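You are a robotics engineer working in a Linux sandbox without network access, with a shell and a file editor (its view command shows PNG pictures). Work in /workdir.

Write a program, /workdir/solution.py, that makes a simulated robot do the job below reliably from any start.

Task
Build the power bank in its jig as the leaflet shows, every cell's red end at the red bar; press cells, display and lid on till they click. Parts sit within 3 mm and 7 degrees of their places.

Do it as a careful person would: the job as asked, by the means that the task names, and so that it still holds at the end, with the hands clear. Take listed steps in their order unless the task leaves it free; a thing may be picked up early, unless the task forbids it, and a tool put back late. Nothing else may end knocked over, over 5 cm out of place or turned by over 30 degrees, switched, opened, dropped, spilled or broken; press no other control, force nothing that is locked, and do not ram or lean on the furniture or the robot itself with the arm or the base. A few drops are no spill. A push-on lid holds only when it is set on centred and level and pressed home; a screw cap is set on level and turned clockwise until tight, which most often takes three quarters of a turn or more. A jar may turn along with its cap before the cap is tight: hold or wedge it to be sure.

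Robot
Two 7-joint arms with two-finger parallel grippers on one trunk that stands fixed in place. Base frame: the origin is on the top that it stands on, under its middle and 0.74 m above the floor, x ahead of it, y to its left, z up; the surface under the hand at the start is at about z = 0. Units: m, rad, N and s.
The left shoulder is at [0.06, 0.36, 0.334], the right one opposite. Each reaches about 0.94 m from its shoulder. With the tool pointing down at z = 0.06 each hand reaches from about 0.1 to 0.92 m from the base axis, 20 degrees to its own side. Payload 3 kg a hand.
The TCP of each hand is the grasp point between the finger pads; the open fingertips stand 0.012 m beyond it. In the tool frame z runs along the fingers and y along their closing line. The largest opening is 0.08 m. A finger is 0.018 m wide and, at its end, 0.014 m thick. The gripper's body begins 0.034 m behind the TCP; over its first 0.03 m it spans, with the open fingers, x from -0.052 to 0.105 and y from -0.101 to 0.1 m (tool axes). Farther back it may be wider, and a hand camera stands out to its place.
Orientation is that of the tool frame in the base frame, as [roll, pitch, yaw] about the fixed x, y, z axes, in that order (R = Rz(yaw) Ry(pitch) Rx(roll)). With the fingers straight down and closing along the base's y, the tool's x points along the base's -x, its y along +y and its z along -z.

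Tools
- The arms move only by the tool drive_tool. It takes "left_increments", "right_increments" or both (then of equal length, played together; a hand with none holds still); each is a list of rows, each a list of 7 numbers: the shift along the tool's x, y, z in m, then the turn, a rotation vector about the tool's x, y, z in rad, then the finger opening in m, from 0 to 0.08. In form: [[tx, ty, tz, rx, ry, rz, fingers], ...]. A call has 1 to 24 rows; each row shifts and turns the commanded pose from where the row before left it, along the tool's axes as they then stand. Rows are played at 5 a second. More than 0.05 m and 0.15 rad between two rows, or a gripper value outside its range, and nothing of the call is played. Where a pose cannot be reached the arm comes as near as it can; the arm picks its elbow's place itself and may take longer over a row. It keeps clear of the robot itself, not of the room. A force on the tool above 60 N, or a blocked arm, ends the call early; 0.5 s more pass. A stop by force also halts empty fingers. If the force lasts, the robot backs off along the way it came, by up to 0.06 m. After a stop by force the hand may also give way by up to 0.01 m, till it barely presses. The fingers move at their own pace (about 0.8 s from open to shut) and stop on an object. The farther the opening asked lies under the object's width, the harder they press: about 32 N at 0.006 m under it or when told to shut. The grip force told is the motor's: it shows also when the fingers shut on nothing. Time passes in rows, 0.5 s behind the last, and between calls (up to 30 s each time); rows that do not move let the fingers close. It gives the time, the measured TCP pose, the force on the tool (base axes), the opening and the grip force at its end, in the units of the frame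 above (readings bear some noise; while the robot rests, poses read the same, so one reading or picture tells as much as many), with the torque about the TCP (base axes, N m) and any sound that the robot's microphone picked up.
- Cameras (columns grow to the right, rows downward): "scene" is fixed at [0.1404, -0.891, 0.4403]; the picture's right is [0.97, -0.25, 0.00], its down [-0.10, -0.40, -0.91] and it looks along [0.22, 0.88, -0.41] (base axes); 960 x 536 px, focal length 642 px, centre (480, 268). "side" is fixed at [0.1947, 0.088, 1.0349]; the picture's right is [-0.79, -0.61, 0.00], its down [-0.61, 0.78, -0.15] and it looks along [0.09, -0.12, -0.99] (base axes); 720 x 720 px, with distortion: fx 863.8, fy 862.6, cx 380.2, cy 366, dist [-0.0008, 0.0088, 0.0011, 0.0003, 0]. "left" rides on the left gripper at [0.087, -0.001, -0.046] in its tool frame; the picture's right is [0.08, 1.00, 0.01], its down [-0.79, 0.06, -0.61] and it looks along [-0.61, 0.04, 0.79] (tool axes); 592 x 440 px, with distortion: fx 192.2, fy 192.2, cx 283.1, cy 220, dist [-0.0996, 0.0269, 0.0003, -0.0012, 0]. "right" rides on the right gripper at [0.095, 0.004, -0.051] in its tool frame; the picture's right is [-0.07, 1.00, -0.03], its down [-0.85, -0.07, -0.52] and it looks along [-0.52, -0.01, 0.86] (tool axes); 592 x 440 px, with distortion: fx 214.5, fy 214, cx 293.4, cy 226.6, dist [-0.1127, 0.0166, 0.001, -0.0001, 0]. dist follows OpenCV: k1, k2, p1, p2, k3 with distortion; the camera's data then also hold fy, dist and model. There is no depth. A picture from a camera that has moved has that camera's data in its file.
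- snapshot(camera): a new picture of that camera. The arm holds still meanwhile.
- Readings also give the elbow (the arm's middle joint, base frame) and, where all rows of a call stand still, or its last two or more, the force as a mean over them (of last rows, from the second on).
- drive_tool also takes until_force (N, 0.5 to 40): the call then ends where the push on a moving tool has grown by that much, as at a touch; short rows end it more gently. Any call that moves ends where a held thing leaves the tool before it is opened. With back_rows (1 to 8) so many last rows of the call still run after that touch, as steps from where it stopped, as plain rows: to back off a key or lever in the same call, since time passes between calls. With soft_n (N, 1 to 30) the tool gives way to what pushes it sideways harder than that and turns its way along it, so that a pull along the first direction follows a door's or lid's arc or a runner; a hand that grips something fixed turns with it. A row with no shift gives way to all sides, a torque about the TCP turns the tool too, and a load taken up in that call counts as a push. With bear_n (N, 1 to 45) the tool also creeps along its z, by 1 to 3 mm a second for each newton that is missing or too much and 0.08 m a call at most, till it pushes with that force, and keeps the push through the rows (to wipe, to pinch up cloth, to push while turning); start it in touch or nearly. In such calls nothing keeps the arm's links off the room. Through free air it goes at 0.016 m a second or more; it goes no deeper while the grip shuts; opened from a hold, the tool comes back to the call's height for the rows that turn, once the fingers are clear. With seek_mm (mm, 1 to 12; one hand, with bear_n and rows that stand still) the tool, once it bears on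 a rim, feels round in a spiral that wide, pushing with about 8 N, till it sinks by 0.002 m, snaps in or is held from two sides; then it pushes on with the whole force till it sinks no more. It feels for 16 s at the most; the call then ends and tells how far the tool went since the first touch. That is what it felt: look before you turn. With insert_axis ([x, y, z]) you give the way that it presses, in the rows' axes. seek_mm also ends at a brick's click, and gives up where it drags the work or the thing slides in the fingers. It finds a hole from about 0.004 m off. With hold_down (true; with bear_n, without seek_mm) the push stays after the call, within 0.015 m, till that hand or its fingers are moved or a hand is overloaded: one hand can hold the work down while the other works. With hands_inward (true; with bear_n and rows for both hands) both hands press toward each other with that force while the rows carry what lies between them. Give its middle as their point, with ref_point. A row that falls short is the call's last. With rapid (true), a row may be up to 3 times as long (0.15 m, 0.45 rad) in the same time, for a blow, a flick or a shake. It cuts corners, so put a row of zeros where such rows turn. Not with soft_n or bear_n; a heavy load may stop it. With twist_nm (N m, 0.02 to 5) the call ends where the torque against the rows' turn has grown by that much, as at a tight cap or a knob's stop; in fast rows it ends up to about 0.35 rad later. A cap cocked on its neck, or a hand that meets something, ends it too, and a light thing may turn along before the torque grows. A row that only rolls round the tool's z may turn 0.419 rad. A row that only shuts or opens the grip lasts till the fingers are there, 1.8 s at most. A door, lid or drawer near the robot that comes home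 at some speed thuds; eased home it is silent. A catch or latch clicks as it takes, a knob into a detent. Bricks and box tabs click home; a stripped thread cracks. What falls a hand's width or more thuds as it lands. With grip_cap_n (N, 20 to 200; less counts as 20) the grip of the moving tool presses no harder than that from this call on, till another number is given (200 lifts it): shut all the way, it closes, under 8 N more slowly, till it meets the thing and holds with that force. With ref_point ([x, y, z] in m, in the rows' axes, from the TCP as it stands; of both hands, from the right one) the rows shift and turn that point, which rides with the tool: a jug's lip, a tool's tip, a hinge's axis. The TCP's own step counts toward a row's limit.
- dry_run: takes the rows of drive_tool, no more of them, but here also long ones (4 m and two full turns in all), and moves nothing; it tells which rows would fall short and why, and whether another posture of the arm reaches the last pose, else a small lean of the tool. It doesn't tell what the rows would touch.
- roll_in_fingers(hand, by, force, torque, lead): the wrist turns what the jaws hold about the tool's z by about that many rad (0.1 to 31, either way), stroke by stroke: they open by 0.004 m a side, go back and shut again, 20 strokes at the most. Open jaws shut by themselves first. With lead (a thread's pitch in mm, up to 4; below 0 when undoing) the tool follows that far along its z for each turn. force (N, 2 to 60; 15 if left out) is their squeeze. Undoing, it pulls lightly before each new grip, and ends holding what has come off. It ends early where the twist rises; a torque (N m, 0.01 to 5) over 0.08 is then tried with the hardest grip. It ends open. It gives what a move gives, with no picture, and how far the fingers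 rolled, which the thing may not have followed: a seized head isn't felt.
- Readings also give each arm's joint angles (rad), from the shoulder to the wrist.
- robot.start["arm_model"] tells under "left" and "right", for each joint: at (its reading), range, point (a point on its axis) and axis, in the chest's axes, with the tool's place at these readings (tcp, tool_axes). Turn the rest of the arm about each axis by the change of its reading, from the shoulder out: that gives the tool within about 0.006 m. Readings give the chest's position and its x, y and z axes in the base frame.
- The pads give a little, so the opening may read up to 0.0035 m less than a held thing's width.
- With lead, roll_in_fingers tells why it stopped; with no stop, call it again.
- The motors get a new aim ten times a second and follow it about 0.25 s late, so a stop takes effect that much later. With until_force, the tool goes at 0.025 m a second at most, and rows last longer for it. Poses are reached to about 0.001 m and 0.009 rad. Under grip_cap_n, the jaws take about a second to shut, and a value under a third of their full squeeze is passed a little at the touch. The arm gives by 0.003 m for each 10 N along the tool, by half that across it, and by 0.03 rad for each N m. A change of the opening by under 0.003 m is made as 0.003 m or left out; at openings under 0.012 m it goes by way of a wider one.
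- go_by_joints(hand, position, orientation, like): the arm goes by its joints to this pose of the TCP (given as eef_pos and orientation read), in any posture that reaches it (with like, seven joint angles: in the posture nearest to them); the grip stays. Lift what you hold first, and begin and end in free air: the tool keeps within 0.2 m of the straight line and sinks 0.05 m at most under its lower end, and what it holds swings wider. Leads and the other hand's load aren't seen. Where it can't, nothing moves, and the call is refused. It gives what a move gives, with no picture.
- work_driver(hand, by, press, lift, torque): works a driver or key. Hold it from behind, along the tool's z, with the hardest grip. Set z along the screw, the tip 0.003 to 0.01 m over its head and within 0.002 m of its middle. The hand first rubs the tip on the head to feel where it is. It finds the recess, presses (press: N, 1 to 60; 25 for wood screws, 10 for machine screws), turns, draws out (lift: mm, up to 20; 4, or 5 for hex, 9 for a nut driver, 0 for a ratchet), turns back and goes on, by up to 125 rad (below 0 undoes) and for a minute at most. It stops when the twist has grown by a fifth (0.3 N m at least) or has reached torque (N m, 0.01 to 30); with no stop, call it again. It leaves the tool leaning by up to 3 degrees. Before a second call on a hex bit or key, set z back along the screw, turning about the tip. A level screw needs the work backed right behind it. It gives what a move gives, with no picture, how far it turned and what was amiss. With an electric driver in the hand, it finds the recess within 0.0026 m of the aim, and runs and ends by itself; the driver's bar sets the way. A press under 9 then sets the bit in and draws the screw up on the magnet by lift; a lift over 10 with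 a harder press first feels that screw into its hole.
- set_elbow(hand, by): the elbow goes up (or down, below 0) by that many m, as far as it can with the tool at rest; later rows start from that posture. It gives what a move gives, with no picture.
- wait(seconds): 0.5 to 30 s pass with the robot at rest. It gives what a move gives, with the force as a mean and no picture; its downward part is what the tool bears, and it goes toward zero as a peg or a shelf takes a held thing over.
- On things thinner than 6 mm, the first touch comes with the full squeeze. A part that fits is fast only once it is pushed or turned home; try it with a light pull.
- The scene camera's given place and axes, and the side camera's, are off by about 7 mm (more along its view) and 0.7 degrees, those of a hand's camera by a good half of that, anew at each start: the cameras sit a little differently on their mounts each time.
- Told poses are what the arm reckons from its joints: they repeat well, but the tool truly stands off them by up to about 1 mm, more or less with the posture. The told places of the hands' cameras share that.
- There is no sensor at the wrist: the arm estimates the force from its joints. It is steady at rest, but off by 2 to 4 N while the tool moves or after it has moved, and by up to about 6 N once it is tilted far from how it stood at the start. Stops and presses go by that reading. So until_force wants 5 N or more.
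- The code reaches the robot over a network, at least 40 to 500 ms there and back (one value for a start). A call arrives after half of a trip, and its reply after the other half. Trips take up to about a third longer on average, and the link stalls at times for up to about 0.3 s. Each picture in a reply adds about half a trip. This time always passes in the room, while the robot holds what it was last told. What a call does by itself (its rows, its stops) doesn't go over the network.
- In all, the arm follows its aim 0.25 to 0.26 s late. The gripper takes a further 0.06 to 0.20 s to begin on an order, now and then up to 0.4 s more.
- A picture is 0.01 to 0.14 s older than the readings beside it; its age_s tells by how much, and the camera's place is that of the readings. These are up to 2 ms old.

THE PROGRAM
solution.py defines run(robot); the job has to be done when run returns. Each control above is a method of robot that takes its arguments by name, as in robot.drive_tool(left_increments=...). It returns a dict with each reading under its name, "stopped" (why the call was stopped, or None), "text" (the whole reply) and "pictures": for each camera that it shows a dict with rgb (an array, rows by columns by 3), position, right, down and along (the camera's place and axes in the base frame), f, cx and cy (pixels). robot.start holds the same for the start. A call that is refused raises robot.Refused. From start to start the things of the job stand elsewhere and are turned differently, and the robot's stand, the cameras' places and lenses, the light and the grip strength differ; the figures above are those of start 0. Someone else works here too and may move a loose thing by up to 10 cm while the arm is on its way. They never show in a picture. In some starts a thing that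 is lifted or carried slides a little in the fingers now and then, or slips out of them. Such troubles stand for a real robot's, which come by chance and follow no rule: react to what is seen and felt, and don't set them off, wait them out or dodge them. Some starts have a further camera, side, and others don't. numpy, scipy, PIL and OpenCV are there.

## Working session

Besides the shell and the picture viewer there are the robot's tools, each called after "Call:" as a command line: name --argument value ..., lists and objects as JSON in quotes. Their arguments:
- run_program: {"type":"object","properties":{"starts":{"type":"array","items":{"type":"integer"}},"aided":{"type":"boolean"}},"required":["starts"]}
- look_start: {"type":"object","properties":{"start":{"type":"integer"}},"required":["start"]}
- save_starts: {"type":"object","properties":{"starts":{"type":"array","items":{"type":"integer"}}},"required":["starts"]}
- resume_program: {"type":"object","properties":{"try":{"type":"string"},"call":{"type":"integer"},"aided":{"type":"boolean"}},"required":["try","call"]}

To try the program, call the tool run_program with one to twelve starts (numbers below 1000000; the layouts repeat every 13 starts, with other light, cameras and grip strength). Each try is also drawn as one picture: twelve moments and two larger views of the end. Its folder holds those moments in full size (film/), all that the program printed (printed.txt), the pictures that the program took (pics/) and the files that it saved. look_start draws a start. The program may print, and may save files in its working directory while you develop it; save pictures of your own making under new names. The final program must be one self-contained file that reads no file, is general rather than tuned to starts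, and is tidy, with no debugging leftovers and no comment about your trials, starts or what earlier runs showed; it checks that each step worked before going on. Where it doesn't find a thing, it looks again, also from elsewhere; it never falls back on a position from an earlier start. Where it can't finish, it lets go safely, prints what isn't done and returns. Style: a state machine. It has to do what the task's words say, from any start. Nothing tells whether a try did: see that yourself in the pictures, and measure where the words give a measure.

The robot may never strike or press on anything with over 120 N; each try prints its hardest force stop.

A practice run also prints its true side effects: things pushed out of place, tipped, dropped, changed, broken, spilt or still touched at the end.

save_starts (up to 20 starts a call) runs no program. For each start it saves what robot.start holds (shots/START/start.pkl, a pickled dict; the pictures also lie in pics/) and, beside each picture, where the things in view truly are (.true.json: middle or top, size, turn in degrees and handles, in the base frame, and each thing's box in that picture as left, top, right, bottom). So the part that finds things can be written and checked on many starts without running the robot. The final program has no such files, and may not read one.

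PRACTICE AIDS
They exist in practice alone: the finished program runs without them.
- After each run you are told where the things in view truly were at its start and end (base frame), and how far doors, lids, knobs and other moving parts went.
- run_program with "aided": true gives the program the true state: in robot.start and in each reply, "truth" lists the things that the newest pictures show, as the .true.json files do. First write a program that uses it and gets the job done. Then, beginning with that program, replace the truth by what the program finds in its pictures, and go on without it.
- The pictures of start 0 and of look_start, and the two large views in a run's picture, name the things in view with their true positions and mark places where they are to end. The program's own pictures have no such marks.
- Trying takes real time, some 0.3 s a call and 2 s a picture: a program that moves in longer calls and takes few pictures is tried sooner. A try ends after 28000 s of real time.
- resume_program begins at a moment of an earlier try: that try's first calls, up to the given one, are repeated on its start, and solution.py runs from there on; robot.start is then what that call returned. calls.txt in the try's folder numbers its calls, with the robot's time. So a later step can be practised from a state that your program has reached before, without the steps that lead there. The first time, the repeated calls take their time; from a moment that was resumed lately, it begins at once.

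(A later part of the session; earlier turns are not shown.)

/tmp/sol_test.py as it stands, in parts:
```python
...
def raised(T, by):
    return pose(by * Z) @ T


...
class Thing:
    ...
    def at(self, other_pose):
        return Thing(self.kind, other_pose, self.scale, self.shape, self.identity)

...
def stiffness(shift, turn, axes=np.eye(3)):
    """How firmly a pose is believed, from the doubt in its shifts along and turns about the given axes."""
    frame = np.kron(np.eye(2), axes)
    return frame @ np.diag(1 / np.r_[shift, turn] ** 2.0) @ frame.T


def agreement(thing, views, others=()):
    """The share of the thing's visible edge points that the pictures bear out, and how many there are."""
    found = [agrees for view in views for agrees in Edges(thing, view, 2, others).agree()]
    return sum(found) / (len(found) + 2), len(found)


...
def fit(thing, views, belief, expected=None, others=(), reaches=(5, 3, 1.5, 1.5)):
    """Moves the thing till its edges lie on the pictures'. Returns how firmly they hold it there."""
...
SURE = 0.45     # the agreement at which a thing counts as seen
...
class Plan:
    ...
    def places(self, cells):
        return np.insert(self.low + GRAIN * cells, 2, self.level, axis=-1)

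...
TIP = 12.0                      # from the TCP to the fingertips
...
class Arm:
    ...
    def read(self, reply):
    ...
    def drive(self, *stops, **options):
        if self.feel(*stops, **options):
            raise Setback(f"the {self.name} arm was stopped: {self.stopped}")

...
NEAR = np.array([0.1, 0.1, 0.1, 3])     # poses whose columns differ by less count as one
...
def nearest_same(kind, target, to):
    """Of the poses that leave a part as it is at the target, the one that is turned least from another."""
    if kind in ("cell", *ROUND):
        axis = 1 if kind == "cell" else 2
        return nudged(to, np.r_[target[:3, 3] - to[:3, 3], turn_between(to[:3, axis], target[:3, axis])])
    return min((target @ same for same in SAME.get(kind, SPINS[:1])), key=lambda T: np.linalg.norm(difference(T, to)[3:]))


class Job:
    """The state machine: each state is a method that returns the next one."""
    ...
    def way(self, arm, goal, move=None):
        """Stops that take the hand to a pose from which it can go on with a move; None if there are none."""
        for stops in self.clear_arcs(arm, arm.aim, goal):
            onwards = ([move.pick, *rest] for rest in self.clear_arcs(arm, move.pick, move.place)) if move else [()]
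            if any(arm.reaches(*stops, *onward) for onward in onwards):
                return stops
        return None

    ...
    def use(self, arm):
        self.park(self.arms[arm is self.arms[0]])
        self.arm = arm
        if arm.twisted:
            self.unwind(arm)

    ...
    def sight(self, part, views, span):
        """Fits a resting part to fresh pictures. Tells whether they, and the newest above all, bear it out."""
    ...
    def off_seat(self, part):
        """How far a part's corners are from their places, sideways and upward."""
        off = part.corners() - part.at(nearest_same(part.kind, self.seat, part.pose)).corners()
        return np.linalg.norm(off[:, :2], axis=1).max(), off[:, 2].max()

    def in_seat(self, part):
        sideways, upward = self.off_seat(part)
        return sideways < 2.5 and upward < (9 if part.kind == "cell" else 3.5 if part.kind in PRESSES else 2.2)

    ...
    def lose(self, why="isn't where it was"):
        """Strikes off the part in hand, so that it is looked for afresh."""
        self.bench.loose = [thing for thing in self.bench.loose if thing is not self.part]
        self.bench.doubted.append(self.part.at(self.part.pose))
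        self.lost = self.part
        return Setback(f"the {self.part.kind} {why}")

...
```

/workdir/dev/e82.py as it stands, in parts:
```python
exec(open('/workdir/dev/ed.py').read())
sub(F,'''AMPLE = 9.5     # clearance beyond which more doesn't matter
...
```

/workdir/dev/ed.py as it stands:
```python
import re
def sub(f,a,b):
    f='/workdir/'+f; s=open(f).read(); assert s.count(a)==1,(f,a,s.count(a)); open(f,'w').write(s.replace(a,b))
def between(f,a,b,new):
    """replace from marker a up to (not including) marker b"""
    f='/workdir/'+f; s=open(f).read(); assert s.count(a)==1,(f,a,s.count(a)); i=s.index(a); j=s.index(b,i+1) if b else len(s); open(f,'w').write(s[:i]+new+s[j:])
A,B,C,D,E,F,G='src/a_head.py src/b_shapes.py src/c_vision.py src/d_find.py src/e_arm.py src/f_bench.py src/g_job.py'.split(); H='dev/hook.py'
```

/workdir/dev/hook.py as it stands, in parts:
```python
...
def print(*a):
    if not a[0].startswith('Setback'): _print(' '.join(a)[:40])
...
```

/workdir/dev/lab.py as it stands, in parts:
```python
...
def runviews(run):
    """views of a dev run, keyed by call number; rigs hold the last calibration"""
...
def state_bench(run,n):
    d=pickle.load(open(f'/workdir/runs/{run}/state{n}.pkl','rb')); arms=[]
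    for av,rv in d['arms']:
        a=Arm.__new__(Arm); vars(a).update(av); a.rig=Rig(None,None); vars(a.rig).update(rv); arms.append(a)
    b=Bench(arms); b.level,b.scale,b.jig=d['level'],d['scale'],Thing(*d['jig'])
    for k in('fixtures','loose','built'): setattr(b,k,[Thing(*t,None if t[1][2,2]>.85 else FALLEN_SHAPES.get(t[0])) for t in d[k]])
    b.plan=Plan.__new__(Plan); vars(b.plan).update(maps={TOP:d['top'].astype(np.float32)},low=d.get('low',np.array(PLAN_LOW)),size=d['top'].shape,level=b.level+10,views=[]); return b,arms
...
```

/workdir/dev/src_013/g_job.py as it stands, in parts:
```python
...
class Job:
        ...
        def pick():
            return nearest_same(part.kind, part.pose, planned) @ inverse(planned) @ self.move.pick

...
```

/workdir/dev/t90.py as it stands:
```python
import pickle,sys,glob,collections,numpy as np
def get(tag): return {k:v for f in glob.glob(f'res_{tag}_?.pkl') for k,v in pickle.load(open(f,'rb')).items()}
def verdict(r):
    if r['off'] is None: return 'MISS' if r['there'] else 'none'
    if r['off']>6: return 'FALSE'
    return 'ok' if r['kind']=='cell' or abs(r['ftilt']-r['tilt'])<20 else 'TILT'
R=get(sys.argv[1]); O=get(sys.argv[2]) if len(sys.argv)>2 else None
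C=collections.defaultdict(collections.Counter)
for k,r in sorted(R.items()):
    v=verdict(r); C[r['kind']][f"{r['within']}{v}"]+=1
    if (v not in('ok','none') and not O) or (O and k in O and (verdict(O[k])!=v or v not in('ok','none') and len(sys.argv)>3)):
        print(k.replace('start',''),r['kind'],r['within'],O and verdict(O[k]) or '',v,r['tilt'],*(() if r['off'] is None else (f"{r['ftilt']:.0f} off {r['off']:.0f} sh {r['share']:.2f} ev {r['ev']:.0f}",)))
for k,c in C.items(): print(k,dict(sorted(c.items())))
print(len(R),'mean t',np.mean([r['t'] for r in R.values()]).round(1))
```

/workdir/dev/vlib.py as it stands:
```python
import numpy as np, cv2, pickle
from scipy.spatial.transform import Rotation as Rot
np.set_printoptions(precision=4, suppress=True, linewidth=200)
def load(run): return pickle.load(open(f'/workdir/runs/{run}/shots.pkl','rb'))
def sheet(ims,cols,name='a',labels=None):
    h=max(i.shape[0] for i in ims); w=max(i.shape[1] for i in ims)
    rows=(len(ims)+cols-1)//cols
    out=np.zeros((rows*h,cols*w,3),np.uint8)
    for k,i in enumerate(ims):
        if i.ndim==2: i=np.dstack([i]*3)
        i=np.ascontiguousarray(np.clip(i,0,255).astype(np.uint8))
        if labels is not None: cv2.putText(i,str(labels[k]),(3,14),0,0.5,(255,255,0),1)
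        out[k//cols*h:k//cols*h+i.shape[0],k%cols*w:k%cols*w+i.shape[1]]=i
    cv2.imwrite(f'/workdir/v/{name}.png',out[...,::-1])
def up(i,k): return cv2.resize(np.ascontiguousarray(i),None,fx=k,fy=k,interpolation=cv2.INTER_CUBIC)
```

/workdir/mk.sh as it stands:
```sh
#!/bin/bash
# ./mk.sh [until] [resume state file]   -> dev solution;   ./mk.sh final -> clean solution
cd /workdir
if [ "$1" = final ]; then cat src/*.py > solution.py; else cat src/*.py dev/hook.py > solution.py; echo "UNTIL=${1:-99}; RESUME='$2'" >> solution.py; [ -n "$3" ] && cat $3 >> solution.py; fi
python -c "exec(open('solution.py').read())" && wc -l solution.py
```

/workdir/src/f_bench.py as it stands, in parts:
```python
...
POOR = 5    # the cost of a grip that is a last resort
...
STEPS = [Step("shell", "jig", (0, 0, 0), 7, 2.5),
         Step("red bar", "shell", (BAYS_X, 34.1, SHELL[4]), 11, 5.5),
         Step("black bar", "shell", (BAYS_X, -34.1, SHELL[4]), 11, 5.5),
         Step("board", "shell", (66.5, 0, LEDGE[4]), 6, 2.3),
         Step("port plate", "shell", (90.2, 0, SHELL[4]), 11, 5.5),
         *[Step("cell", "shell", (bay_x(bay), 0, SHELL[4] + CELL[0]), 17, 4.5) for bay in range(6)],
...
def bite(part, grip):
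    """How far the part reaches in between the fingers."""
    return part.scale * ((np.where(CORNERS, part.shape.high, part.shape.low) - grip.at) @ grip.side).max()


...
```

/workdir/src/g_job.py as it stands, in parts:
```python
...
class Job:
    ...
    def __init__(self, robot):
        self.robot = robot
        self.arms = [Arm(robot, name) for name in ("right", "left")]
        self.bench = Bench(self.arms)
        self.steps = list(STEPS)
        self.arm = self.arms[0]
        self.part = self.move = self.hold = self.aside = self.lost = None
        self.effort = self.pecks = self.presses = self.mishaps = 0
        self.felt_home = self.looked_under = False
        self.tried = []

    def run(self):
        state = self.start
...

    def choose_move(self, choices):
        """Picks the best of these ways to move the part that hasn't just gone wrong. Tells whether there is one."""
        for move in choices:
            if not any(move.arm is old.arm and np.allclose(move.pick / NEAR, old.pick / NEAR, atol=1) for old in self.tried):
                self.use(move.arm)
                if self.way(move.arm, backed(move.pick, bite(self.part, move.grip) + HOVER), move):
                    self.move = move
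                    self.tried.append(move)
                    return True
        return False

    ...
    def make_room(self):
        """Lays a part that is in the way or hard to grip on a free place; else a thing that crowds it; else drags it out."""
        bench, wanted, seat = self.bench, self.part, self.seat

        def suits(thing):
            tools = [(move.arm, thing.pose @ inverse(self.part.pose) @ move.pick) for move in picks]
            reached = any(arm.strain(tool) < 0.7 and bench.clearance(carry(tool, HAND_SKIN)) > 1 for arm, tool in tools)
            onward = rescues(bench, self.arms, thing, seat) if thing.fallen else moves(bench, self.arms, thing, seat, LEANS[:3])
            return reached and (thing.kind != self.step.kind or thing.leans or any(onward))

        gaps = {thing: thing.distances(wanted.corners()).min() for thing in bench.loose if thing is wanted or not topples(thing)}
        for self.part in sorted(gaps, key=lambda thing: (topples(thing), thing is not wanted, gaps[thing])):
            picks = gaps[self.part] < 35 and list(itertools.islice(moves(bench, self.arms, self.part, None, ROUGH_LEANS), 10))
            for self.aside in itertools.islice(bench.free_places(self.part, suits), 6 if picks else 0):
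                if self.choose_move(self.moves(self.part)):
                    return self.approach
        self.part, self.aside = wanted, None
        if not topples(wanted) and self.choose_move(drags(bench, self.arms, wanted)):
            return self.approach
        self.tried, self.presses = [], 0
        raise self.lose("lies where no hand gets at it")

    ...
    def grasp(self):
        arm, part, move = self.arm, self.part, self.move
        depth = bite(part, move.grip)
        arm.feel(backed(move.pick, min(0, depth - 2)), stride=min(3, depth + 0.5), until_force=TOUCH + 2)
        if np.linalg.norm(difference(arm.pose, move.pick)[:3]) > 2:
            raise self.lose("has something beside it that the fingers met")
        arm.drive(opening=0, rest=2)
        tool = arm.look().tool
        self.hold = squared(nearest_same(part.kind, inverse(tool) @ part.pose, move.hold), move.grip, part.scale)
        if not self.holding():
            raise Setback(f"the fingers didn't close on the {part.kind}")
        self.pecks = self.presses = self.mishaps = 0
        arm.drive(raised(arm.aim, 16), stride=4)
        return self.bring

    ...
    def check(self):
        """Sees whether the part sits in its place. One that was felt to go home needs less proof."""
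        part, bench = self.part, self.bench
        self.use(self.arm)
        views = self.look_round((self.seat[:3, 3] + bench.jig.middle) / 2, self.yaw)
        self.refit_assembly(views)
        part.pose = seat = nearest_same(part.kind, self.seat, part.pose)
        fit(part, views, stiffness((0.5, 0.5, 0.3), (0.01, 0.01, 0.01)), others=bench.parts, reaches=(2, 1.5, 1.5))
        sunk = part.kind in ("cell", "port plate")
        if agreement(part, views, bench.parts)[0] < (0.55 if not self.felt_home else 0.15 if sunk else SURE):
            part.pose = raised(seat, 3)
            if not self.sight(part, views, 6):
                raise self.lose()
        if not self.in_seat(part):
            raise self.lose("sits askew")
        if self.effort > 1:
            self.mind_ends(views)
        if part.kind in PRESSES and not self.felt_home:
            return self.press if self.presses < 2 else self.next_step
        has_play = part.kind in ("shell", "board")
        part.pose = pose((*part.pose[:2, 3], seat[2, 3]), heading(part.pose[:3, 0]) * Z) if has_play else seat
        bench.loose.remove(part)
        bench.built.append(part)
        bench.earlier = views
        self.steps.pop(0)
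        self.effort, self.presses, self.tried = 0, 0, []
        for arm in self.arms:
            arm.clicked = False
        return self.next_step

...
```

View /workdir/v/a.png

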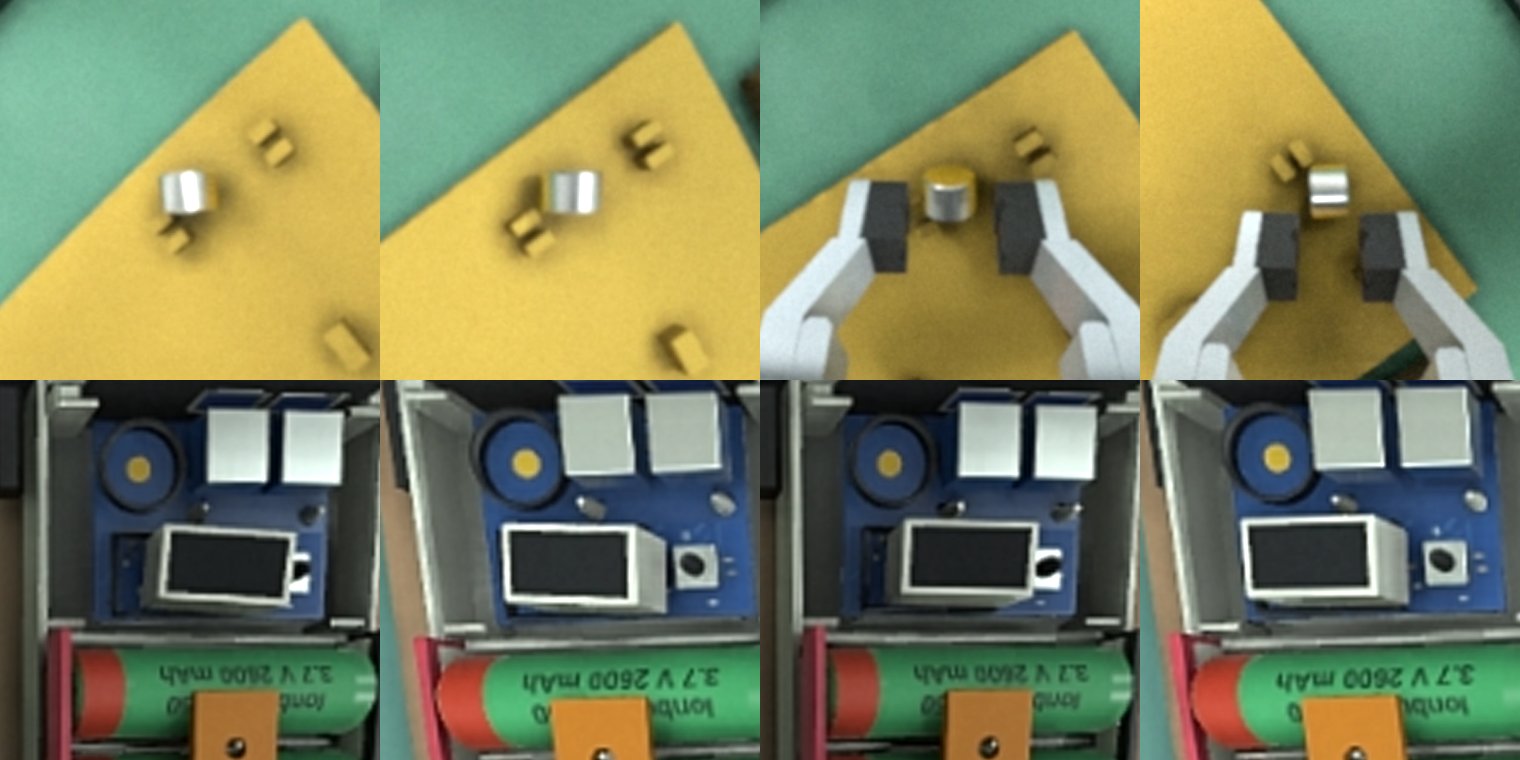

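```bash
cd /workdir && python - <<'EOF'
exec(open('dev/ed.py').read())
between(G,'        sunk = part.kind in ("cell", "port plate")','        if not self.in_seat(part):\n            raise self.lose("sits','''        share, sunk = agreement(part, views, bench.parts)[0], part.kind in ("cell", "port plate")
        if not self.felt_home or share < (0.15 if sunk else SURE):
            seen = self.sight(nearby := part.at(raised(seat, 3)), views, 6)
            if share < 0.55 or agreement(nearby, views, bench.parts)[0] > share + 0.1:
                part.pose = nearby.pose
                if not seen:
                    raise self.lose()
''')
between(G,'    def choose_move(self, choices):','                self.use(move.arm)','''    def went_wrong(self, move):
        """Whether a move has been tried, or the fingers have missed twice from much the same places."""
        misses = sum(abs(move.pick[:3, 1] @ old[:3, 1]) > 0.95 and np.linalg.norm((move.pick - old) @ (0, 0, TIP, 1)) < 6
                     for old in self.missed)
        return misses > 1 or any(move.arm is old.arm and np.allclose(move.pick / NEAR, old.pick / NEAR, atol=1) for old in self.tried)

    def choose_move(self, choices):
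        """Picks the best of these ways to move the part that hasn't just gone wrong. Tells whether there is one."""
        for move in choices:
            if not self.went_wrong(move):
''')
sub(G,'''        self.tried = []

    def run''','''        self.tried, self.missed = [], []

    def run''')
sub(G,'self.tried, self.presses = [], 0','self.tried, self.missed, self.presses = [], [], 0')
sub(G,'''        depth = bite(part, move.grip)
''','''        depth = bite(part, move.grip)
        self.missed.append(move.pick)
''')
sub(G,'''        self.pecks = self.presses = self.mishaps = 0
        arm.drive(raised(arm.aim, 16)''','''        self.missed.pop()
        self.pecks = self.presses = self.mishaps = 0
        arm.drive(raised(arm.aim, 16)''')
EOF
cd dev; python - <<'EOF'
exec(open('lab.py').read())
V,_=runviews('031_start120'); b,arms=state_bench('031_start120',645); j=Job.__new__(Job); j.bench=b
for ns in((669,672),(688,691),(708,711),(747,750)):
    vs=[V[n] for n in ns]; T=vs[1].things; b.jig,b.built,b.loose=T[0],T[1:13],T[13:]; j.steps=STEPS[12:]; j.aside=None; part=vs[1].part
    part.pose=seat=nearest_same('display',j.seat,part.pose); fit(part, vs, stiffness((0.5, 0.5, 0.3), (0.01, 0.01, 0.01)), others=b.parts, reaches=(2, 1.5, 1.5))
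    o=part.at(raised(seat,3)); print(agreement(part,vs,b.parts)[0],j.sight(o,vs,6),agreement(o,vs,b.parts)[0],j.off_seat(o))
EOF
cat /tmp/bash_jobs.1000/6568edec2fbd/rc
```

```text
0.6052631578947368 True 0.8070175438596491 (np.float64(5.7853138894969565), np.float64(1.4365808340053725))
0.8245614035087719 True 0.8070175438596491 (np.float64(1.8940205803026409), np.float64(1.3033313725168298))
0.5964912280701754 True 0.8157894736842105 (np.float64(4.35466887739256), np.float64(1.2665874861300317))
0.9824561403508771 True 0.9824561403508771 (np.float64(0.3220218940966689), np.float64(0.19610799259348966))cat: /tmp/bash_jobs.1000/6568edec2fbd/rc: No such file or directory
```

```bash
cd /workdir && python - <<'EOF'
exec(open('dev/ed.py').read())
sub(G,'self.effort, self.presses, self.tried = 0, 0, []','self.effort, self.presses, self.tried, self.missed = 0, 0, [], []')
EOF
cd dev; python t90.py s2 base | tail -1; sleep 500; python t90.py s2 base | tail -1
```

```text
154 mean t 25.0
193 mean t 24.5
```

```bash
cd /workdir/dev; cat e0.txt e1.txt; python t90.py s2 base x
```

```text
020_61_309 port plate 25 FALSE ok 87 86 off 1 sh 0.74 ev 80
020_61_472 port plate 25 FALSE ok 87 85 off 1 sh 0.78 ev 87
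022_69_676 button 190 TILT ok 0 0 off 1 sh 0.65 ev 13
022_69_688 button 25 TILT TILT 0 180 off 1 sh 0.90 ev 24
022_71_767 button 190 MISS MISS 27
022_73_931 button 190 ok TILT 0 180 off 3 sh 0.68 ev 19
022_73_943 button 25 ok TILT 0 180 off 2 sh 0.87 ev 15
022_73_988 button 25 TILT ok 0 0 off 2 sh 0.86 ev 15
023_78_860 reflector 190 TILT TILT 180 0 off 0 sh 0.90 ev 24
023_78_872 reflector 25 TILT TILT 180 0 off 1 sh 0.88 ev 23
023_79_237 black bar 190 FALSE TILT 23 0 off 3 sh 0.61 ev 60
023_79_249 black bar 25 FALSE FALSE 23 23 off 88 sh 0.52 ev 41
023_81_1319 reflector 190 FALSE FALSE 0 0 off 34 sh 0.99 ev 28
023_81_1331 reflector 25 FALSE FALSE 0 0 off 34 sh 0.99 ev 28
023_82_787 reflector 190 TILT TILT 180 0 off 2 sh 0.85 ev 22
023_82_799 reflector 25 TILT TILT 180 0 off 1 sh 0.93 ev 25
023_82_869 button 190 TILT TILT 90 23 off 1 sh 0.60 ev 15
023_86_968 button 25 TILT TILT 180 0 off 1 sh 0.95 ev 34
025_96_631 display 190 FALSE TILT 0 27 off 3 sh 0.66 ev 21
025_96_643 display 25 MISS MISS 0
025_96_784 button 25 ok TILT 180 0 off 1 sh 0.87 ev 29
025_96_818 button 190 TILT TILT 180 0 off 1 sh 0.96 ev 35
031_112_629 port plate 25 none FALSE 84 29 off 165 sh 0.41 ev 7
031_112_641 port plate 25 FALSE FALSE 84 33 off 166 sh 0.45 ev 9
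031_114_1247 cell 25 MISS MISS 45
031_114_291 port plate 190 FALSE ok 0 0 off 1 sh 0.93 ev 91
031_114_733 cell 25 MISS MISS 45
031_115_401 port plate 190 FALSE ok 68 68 off 1 sh 0.85 ev 122
031_115_681 port plate 25 FALSE FALSE 68 0 off 283 sh 0.63 ev 24
031_117_333 port plate 190 FALSE FALSE 29 29 off 142 sh 0.54 ev 15
031_117_345 port plate 25 none FALSE 29 25 off 122 sh 0.50 ev 18
031_117_601 port plate 25 FALSE FALSE 29 21 off 122 sh 0.59 ev 22
031_118_322 port plate 190 FALSE ok 25 25 off 1 sh 0.58 ev 34
031_121_421 black bar 190 FALSE FALSE 91 151 off 94 sh 0.66 ev 37
031_121_433 black bar 25 FALSE FALSE 91 0 off 94 sh 0.53 ev 17
031_121_466 black bar 25 FALSE FALSE 91 29 off 7 sh 0.61 ev 67
031_121_714 black bar 25 FALSE FALSE 91 28 off 276 sh 0.49 ev 21
031_121_768 black bar 25 none FALSE 91 154 off 143 sh 0.54 ev 56
red bar {'190ok': 9, '25ok': 9}
shell {'190ok': 8, '25ok': 9}
black bar {'190FALSE': 1, '190TILT': 1, '190ok': 12, '25FALSE': 5, '25none': 3, '25ok': 13}
cell {'190ok': 16, '25MISS': 2, '25ok': 15}
display {'190TILT': 1, '190ok': 5, '25MISS': 1, '25ok': 5}
reflector {'190FALSE': 1, '190TILT': 2, '190ok': 3, '25FALSE': 1, '25TILT': 2, '25ok': 4}
port plate {'190FALSE': 1, '190ok': 11, '25FALSE': 5, '25none': 15, '25ok': 10}
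lid {'190ok': 1, '25ok': 1}
button {'190MISS': 1, '190TILT': 3, '190ok': 7, '25TILT': 4, '25ok': 6}
strap {'190ok': 2, '25ok': 2}
197 mean t 24.3
```

```bash
cd /workdir && ./mk.sh
```

```text
2565 solution.py
```

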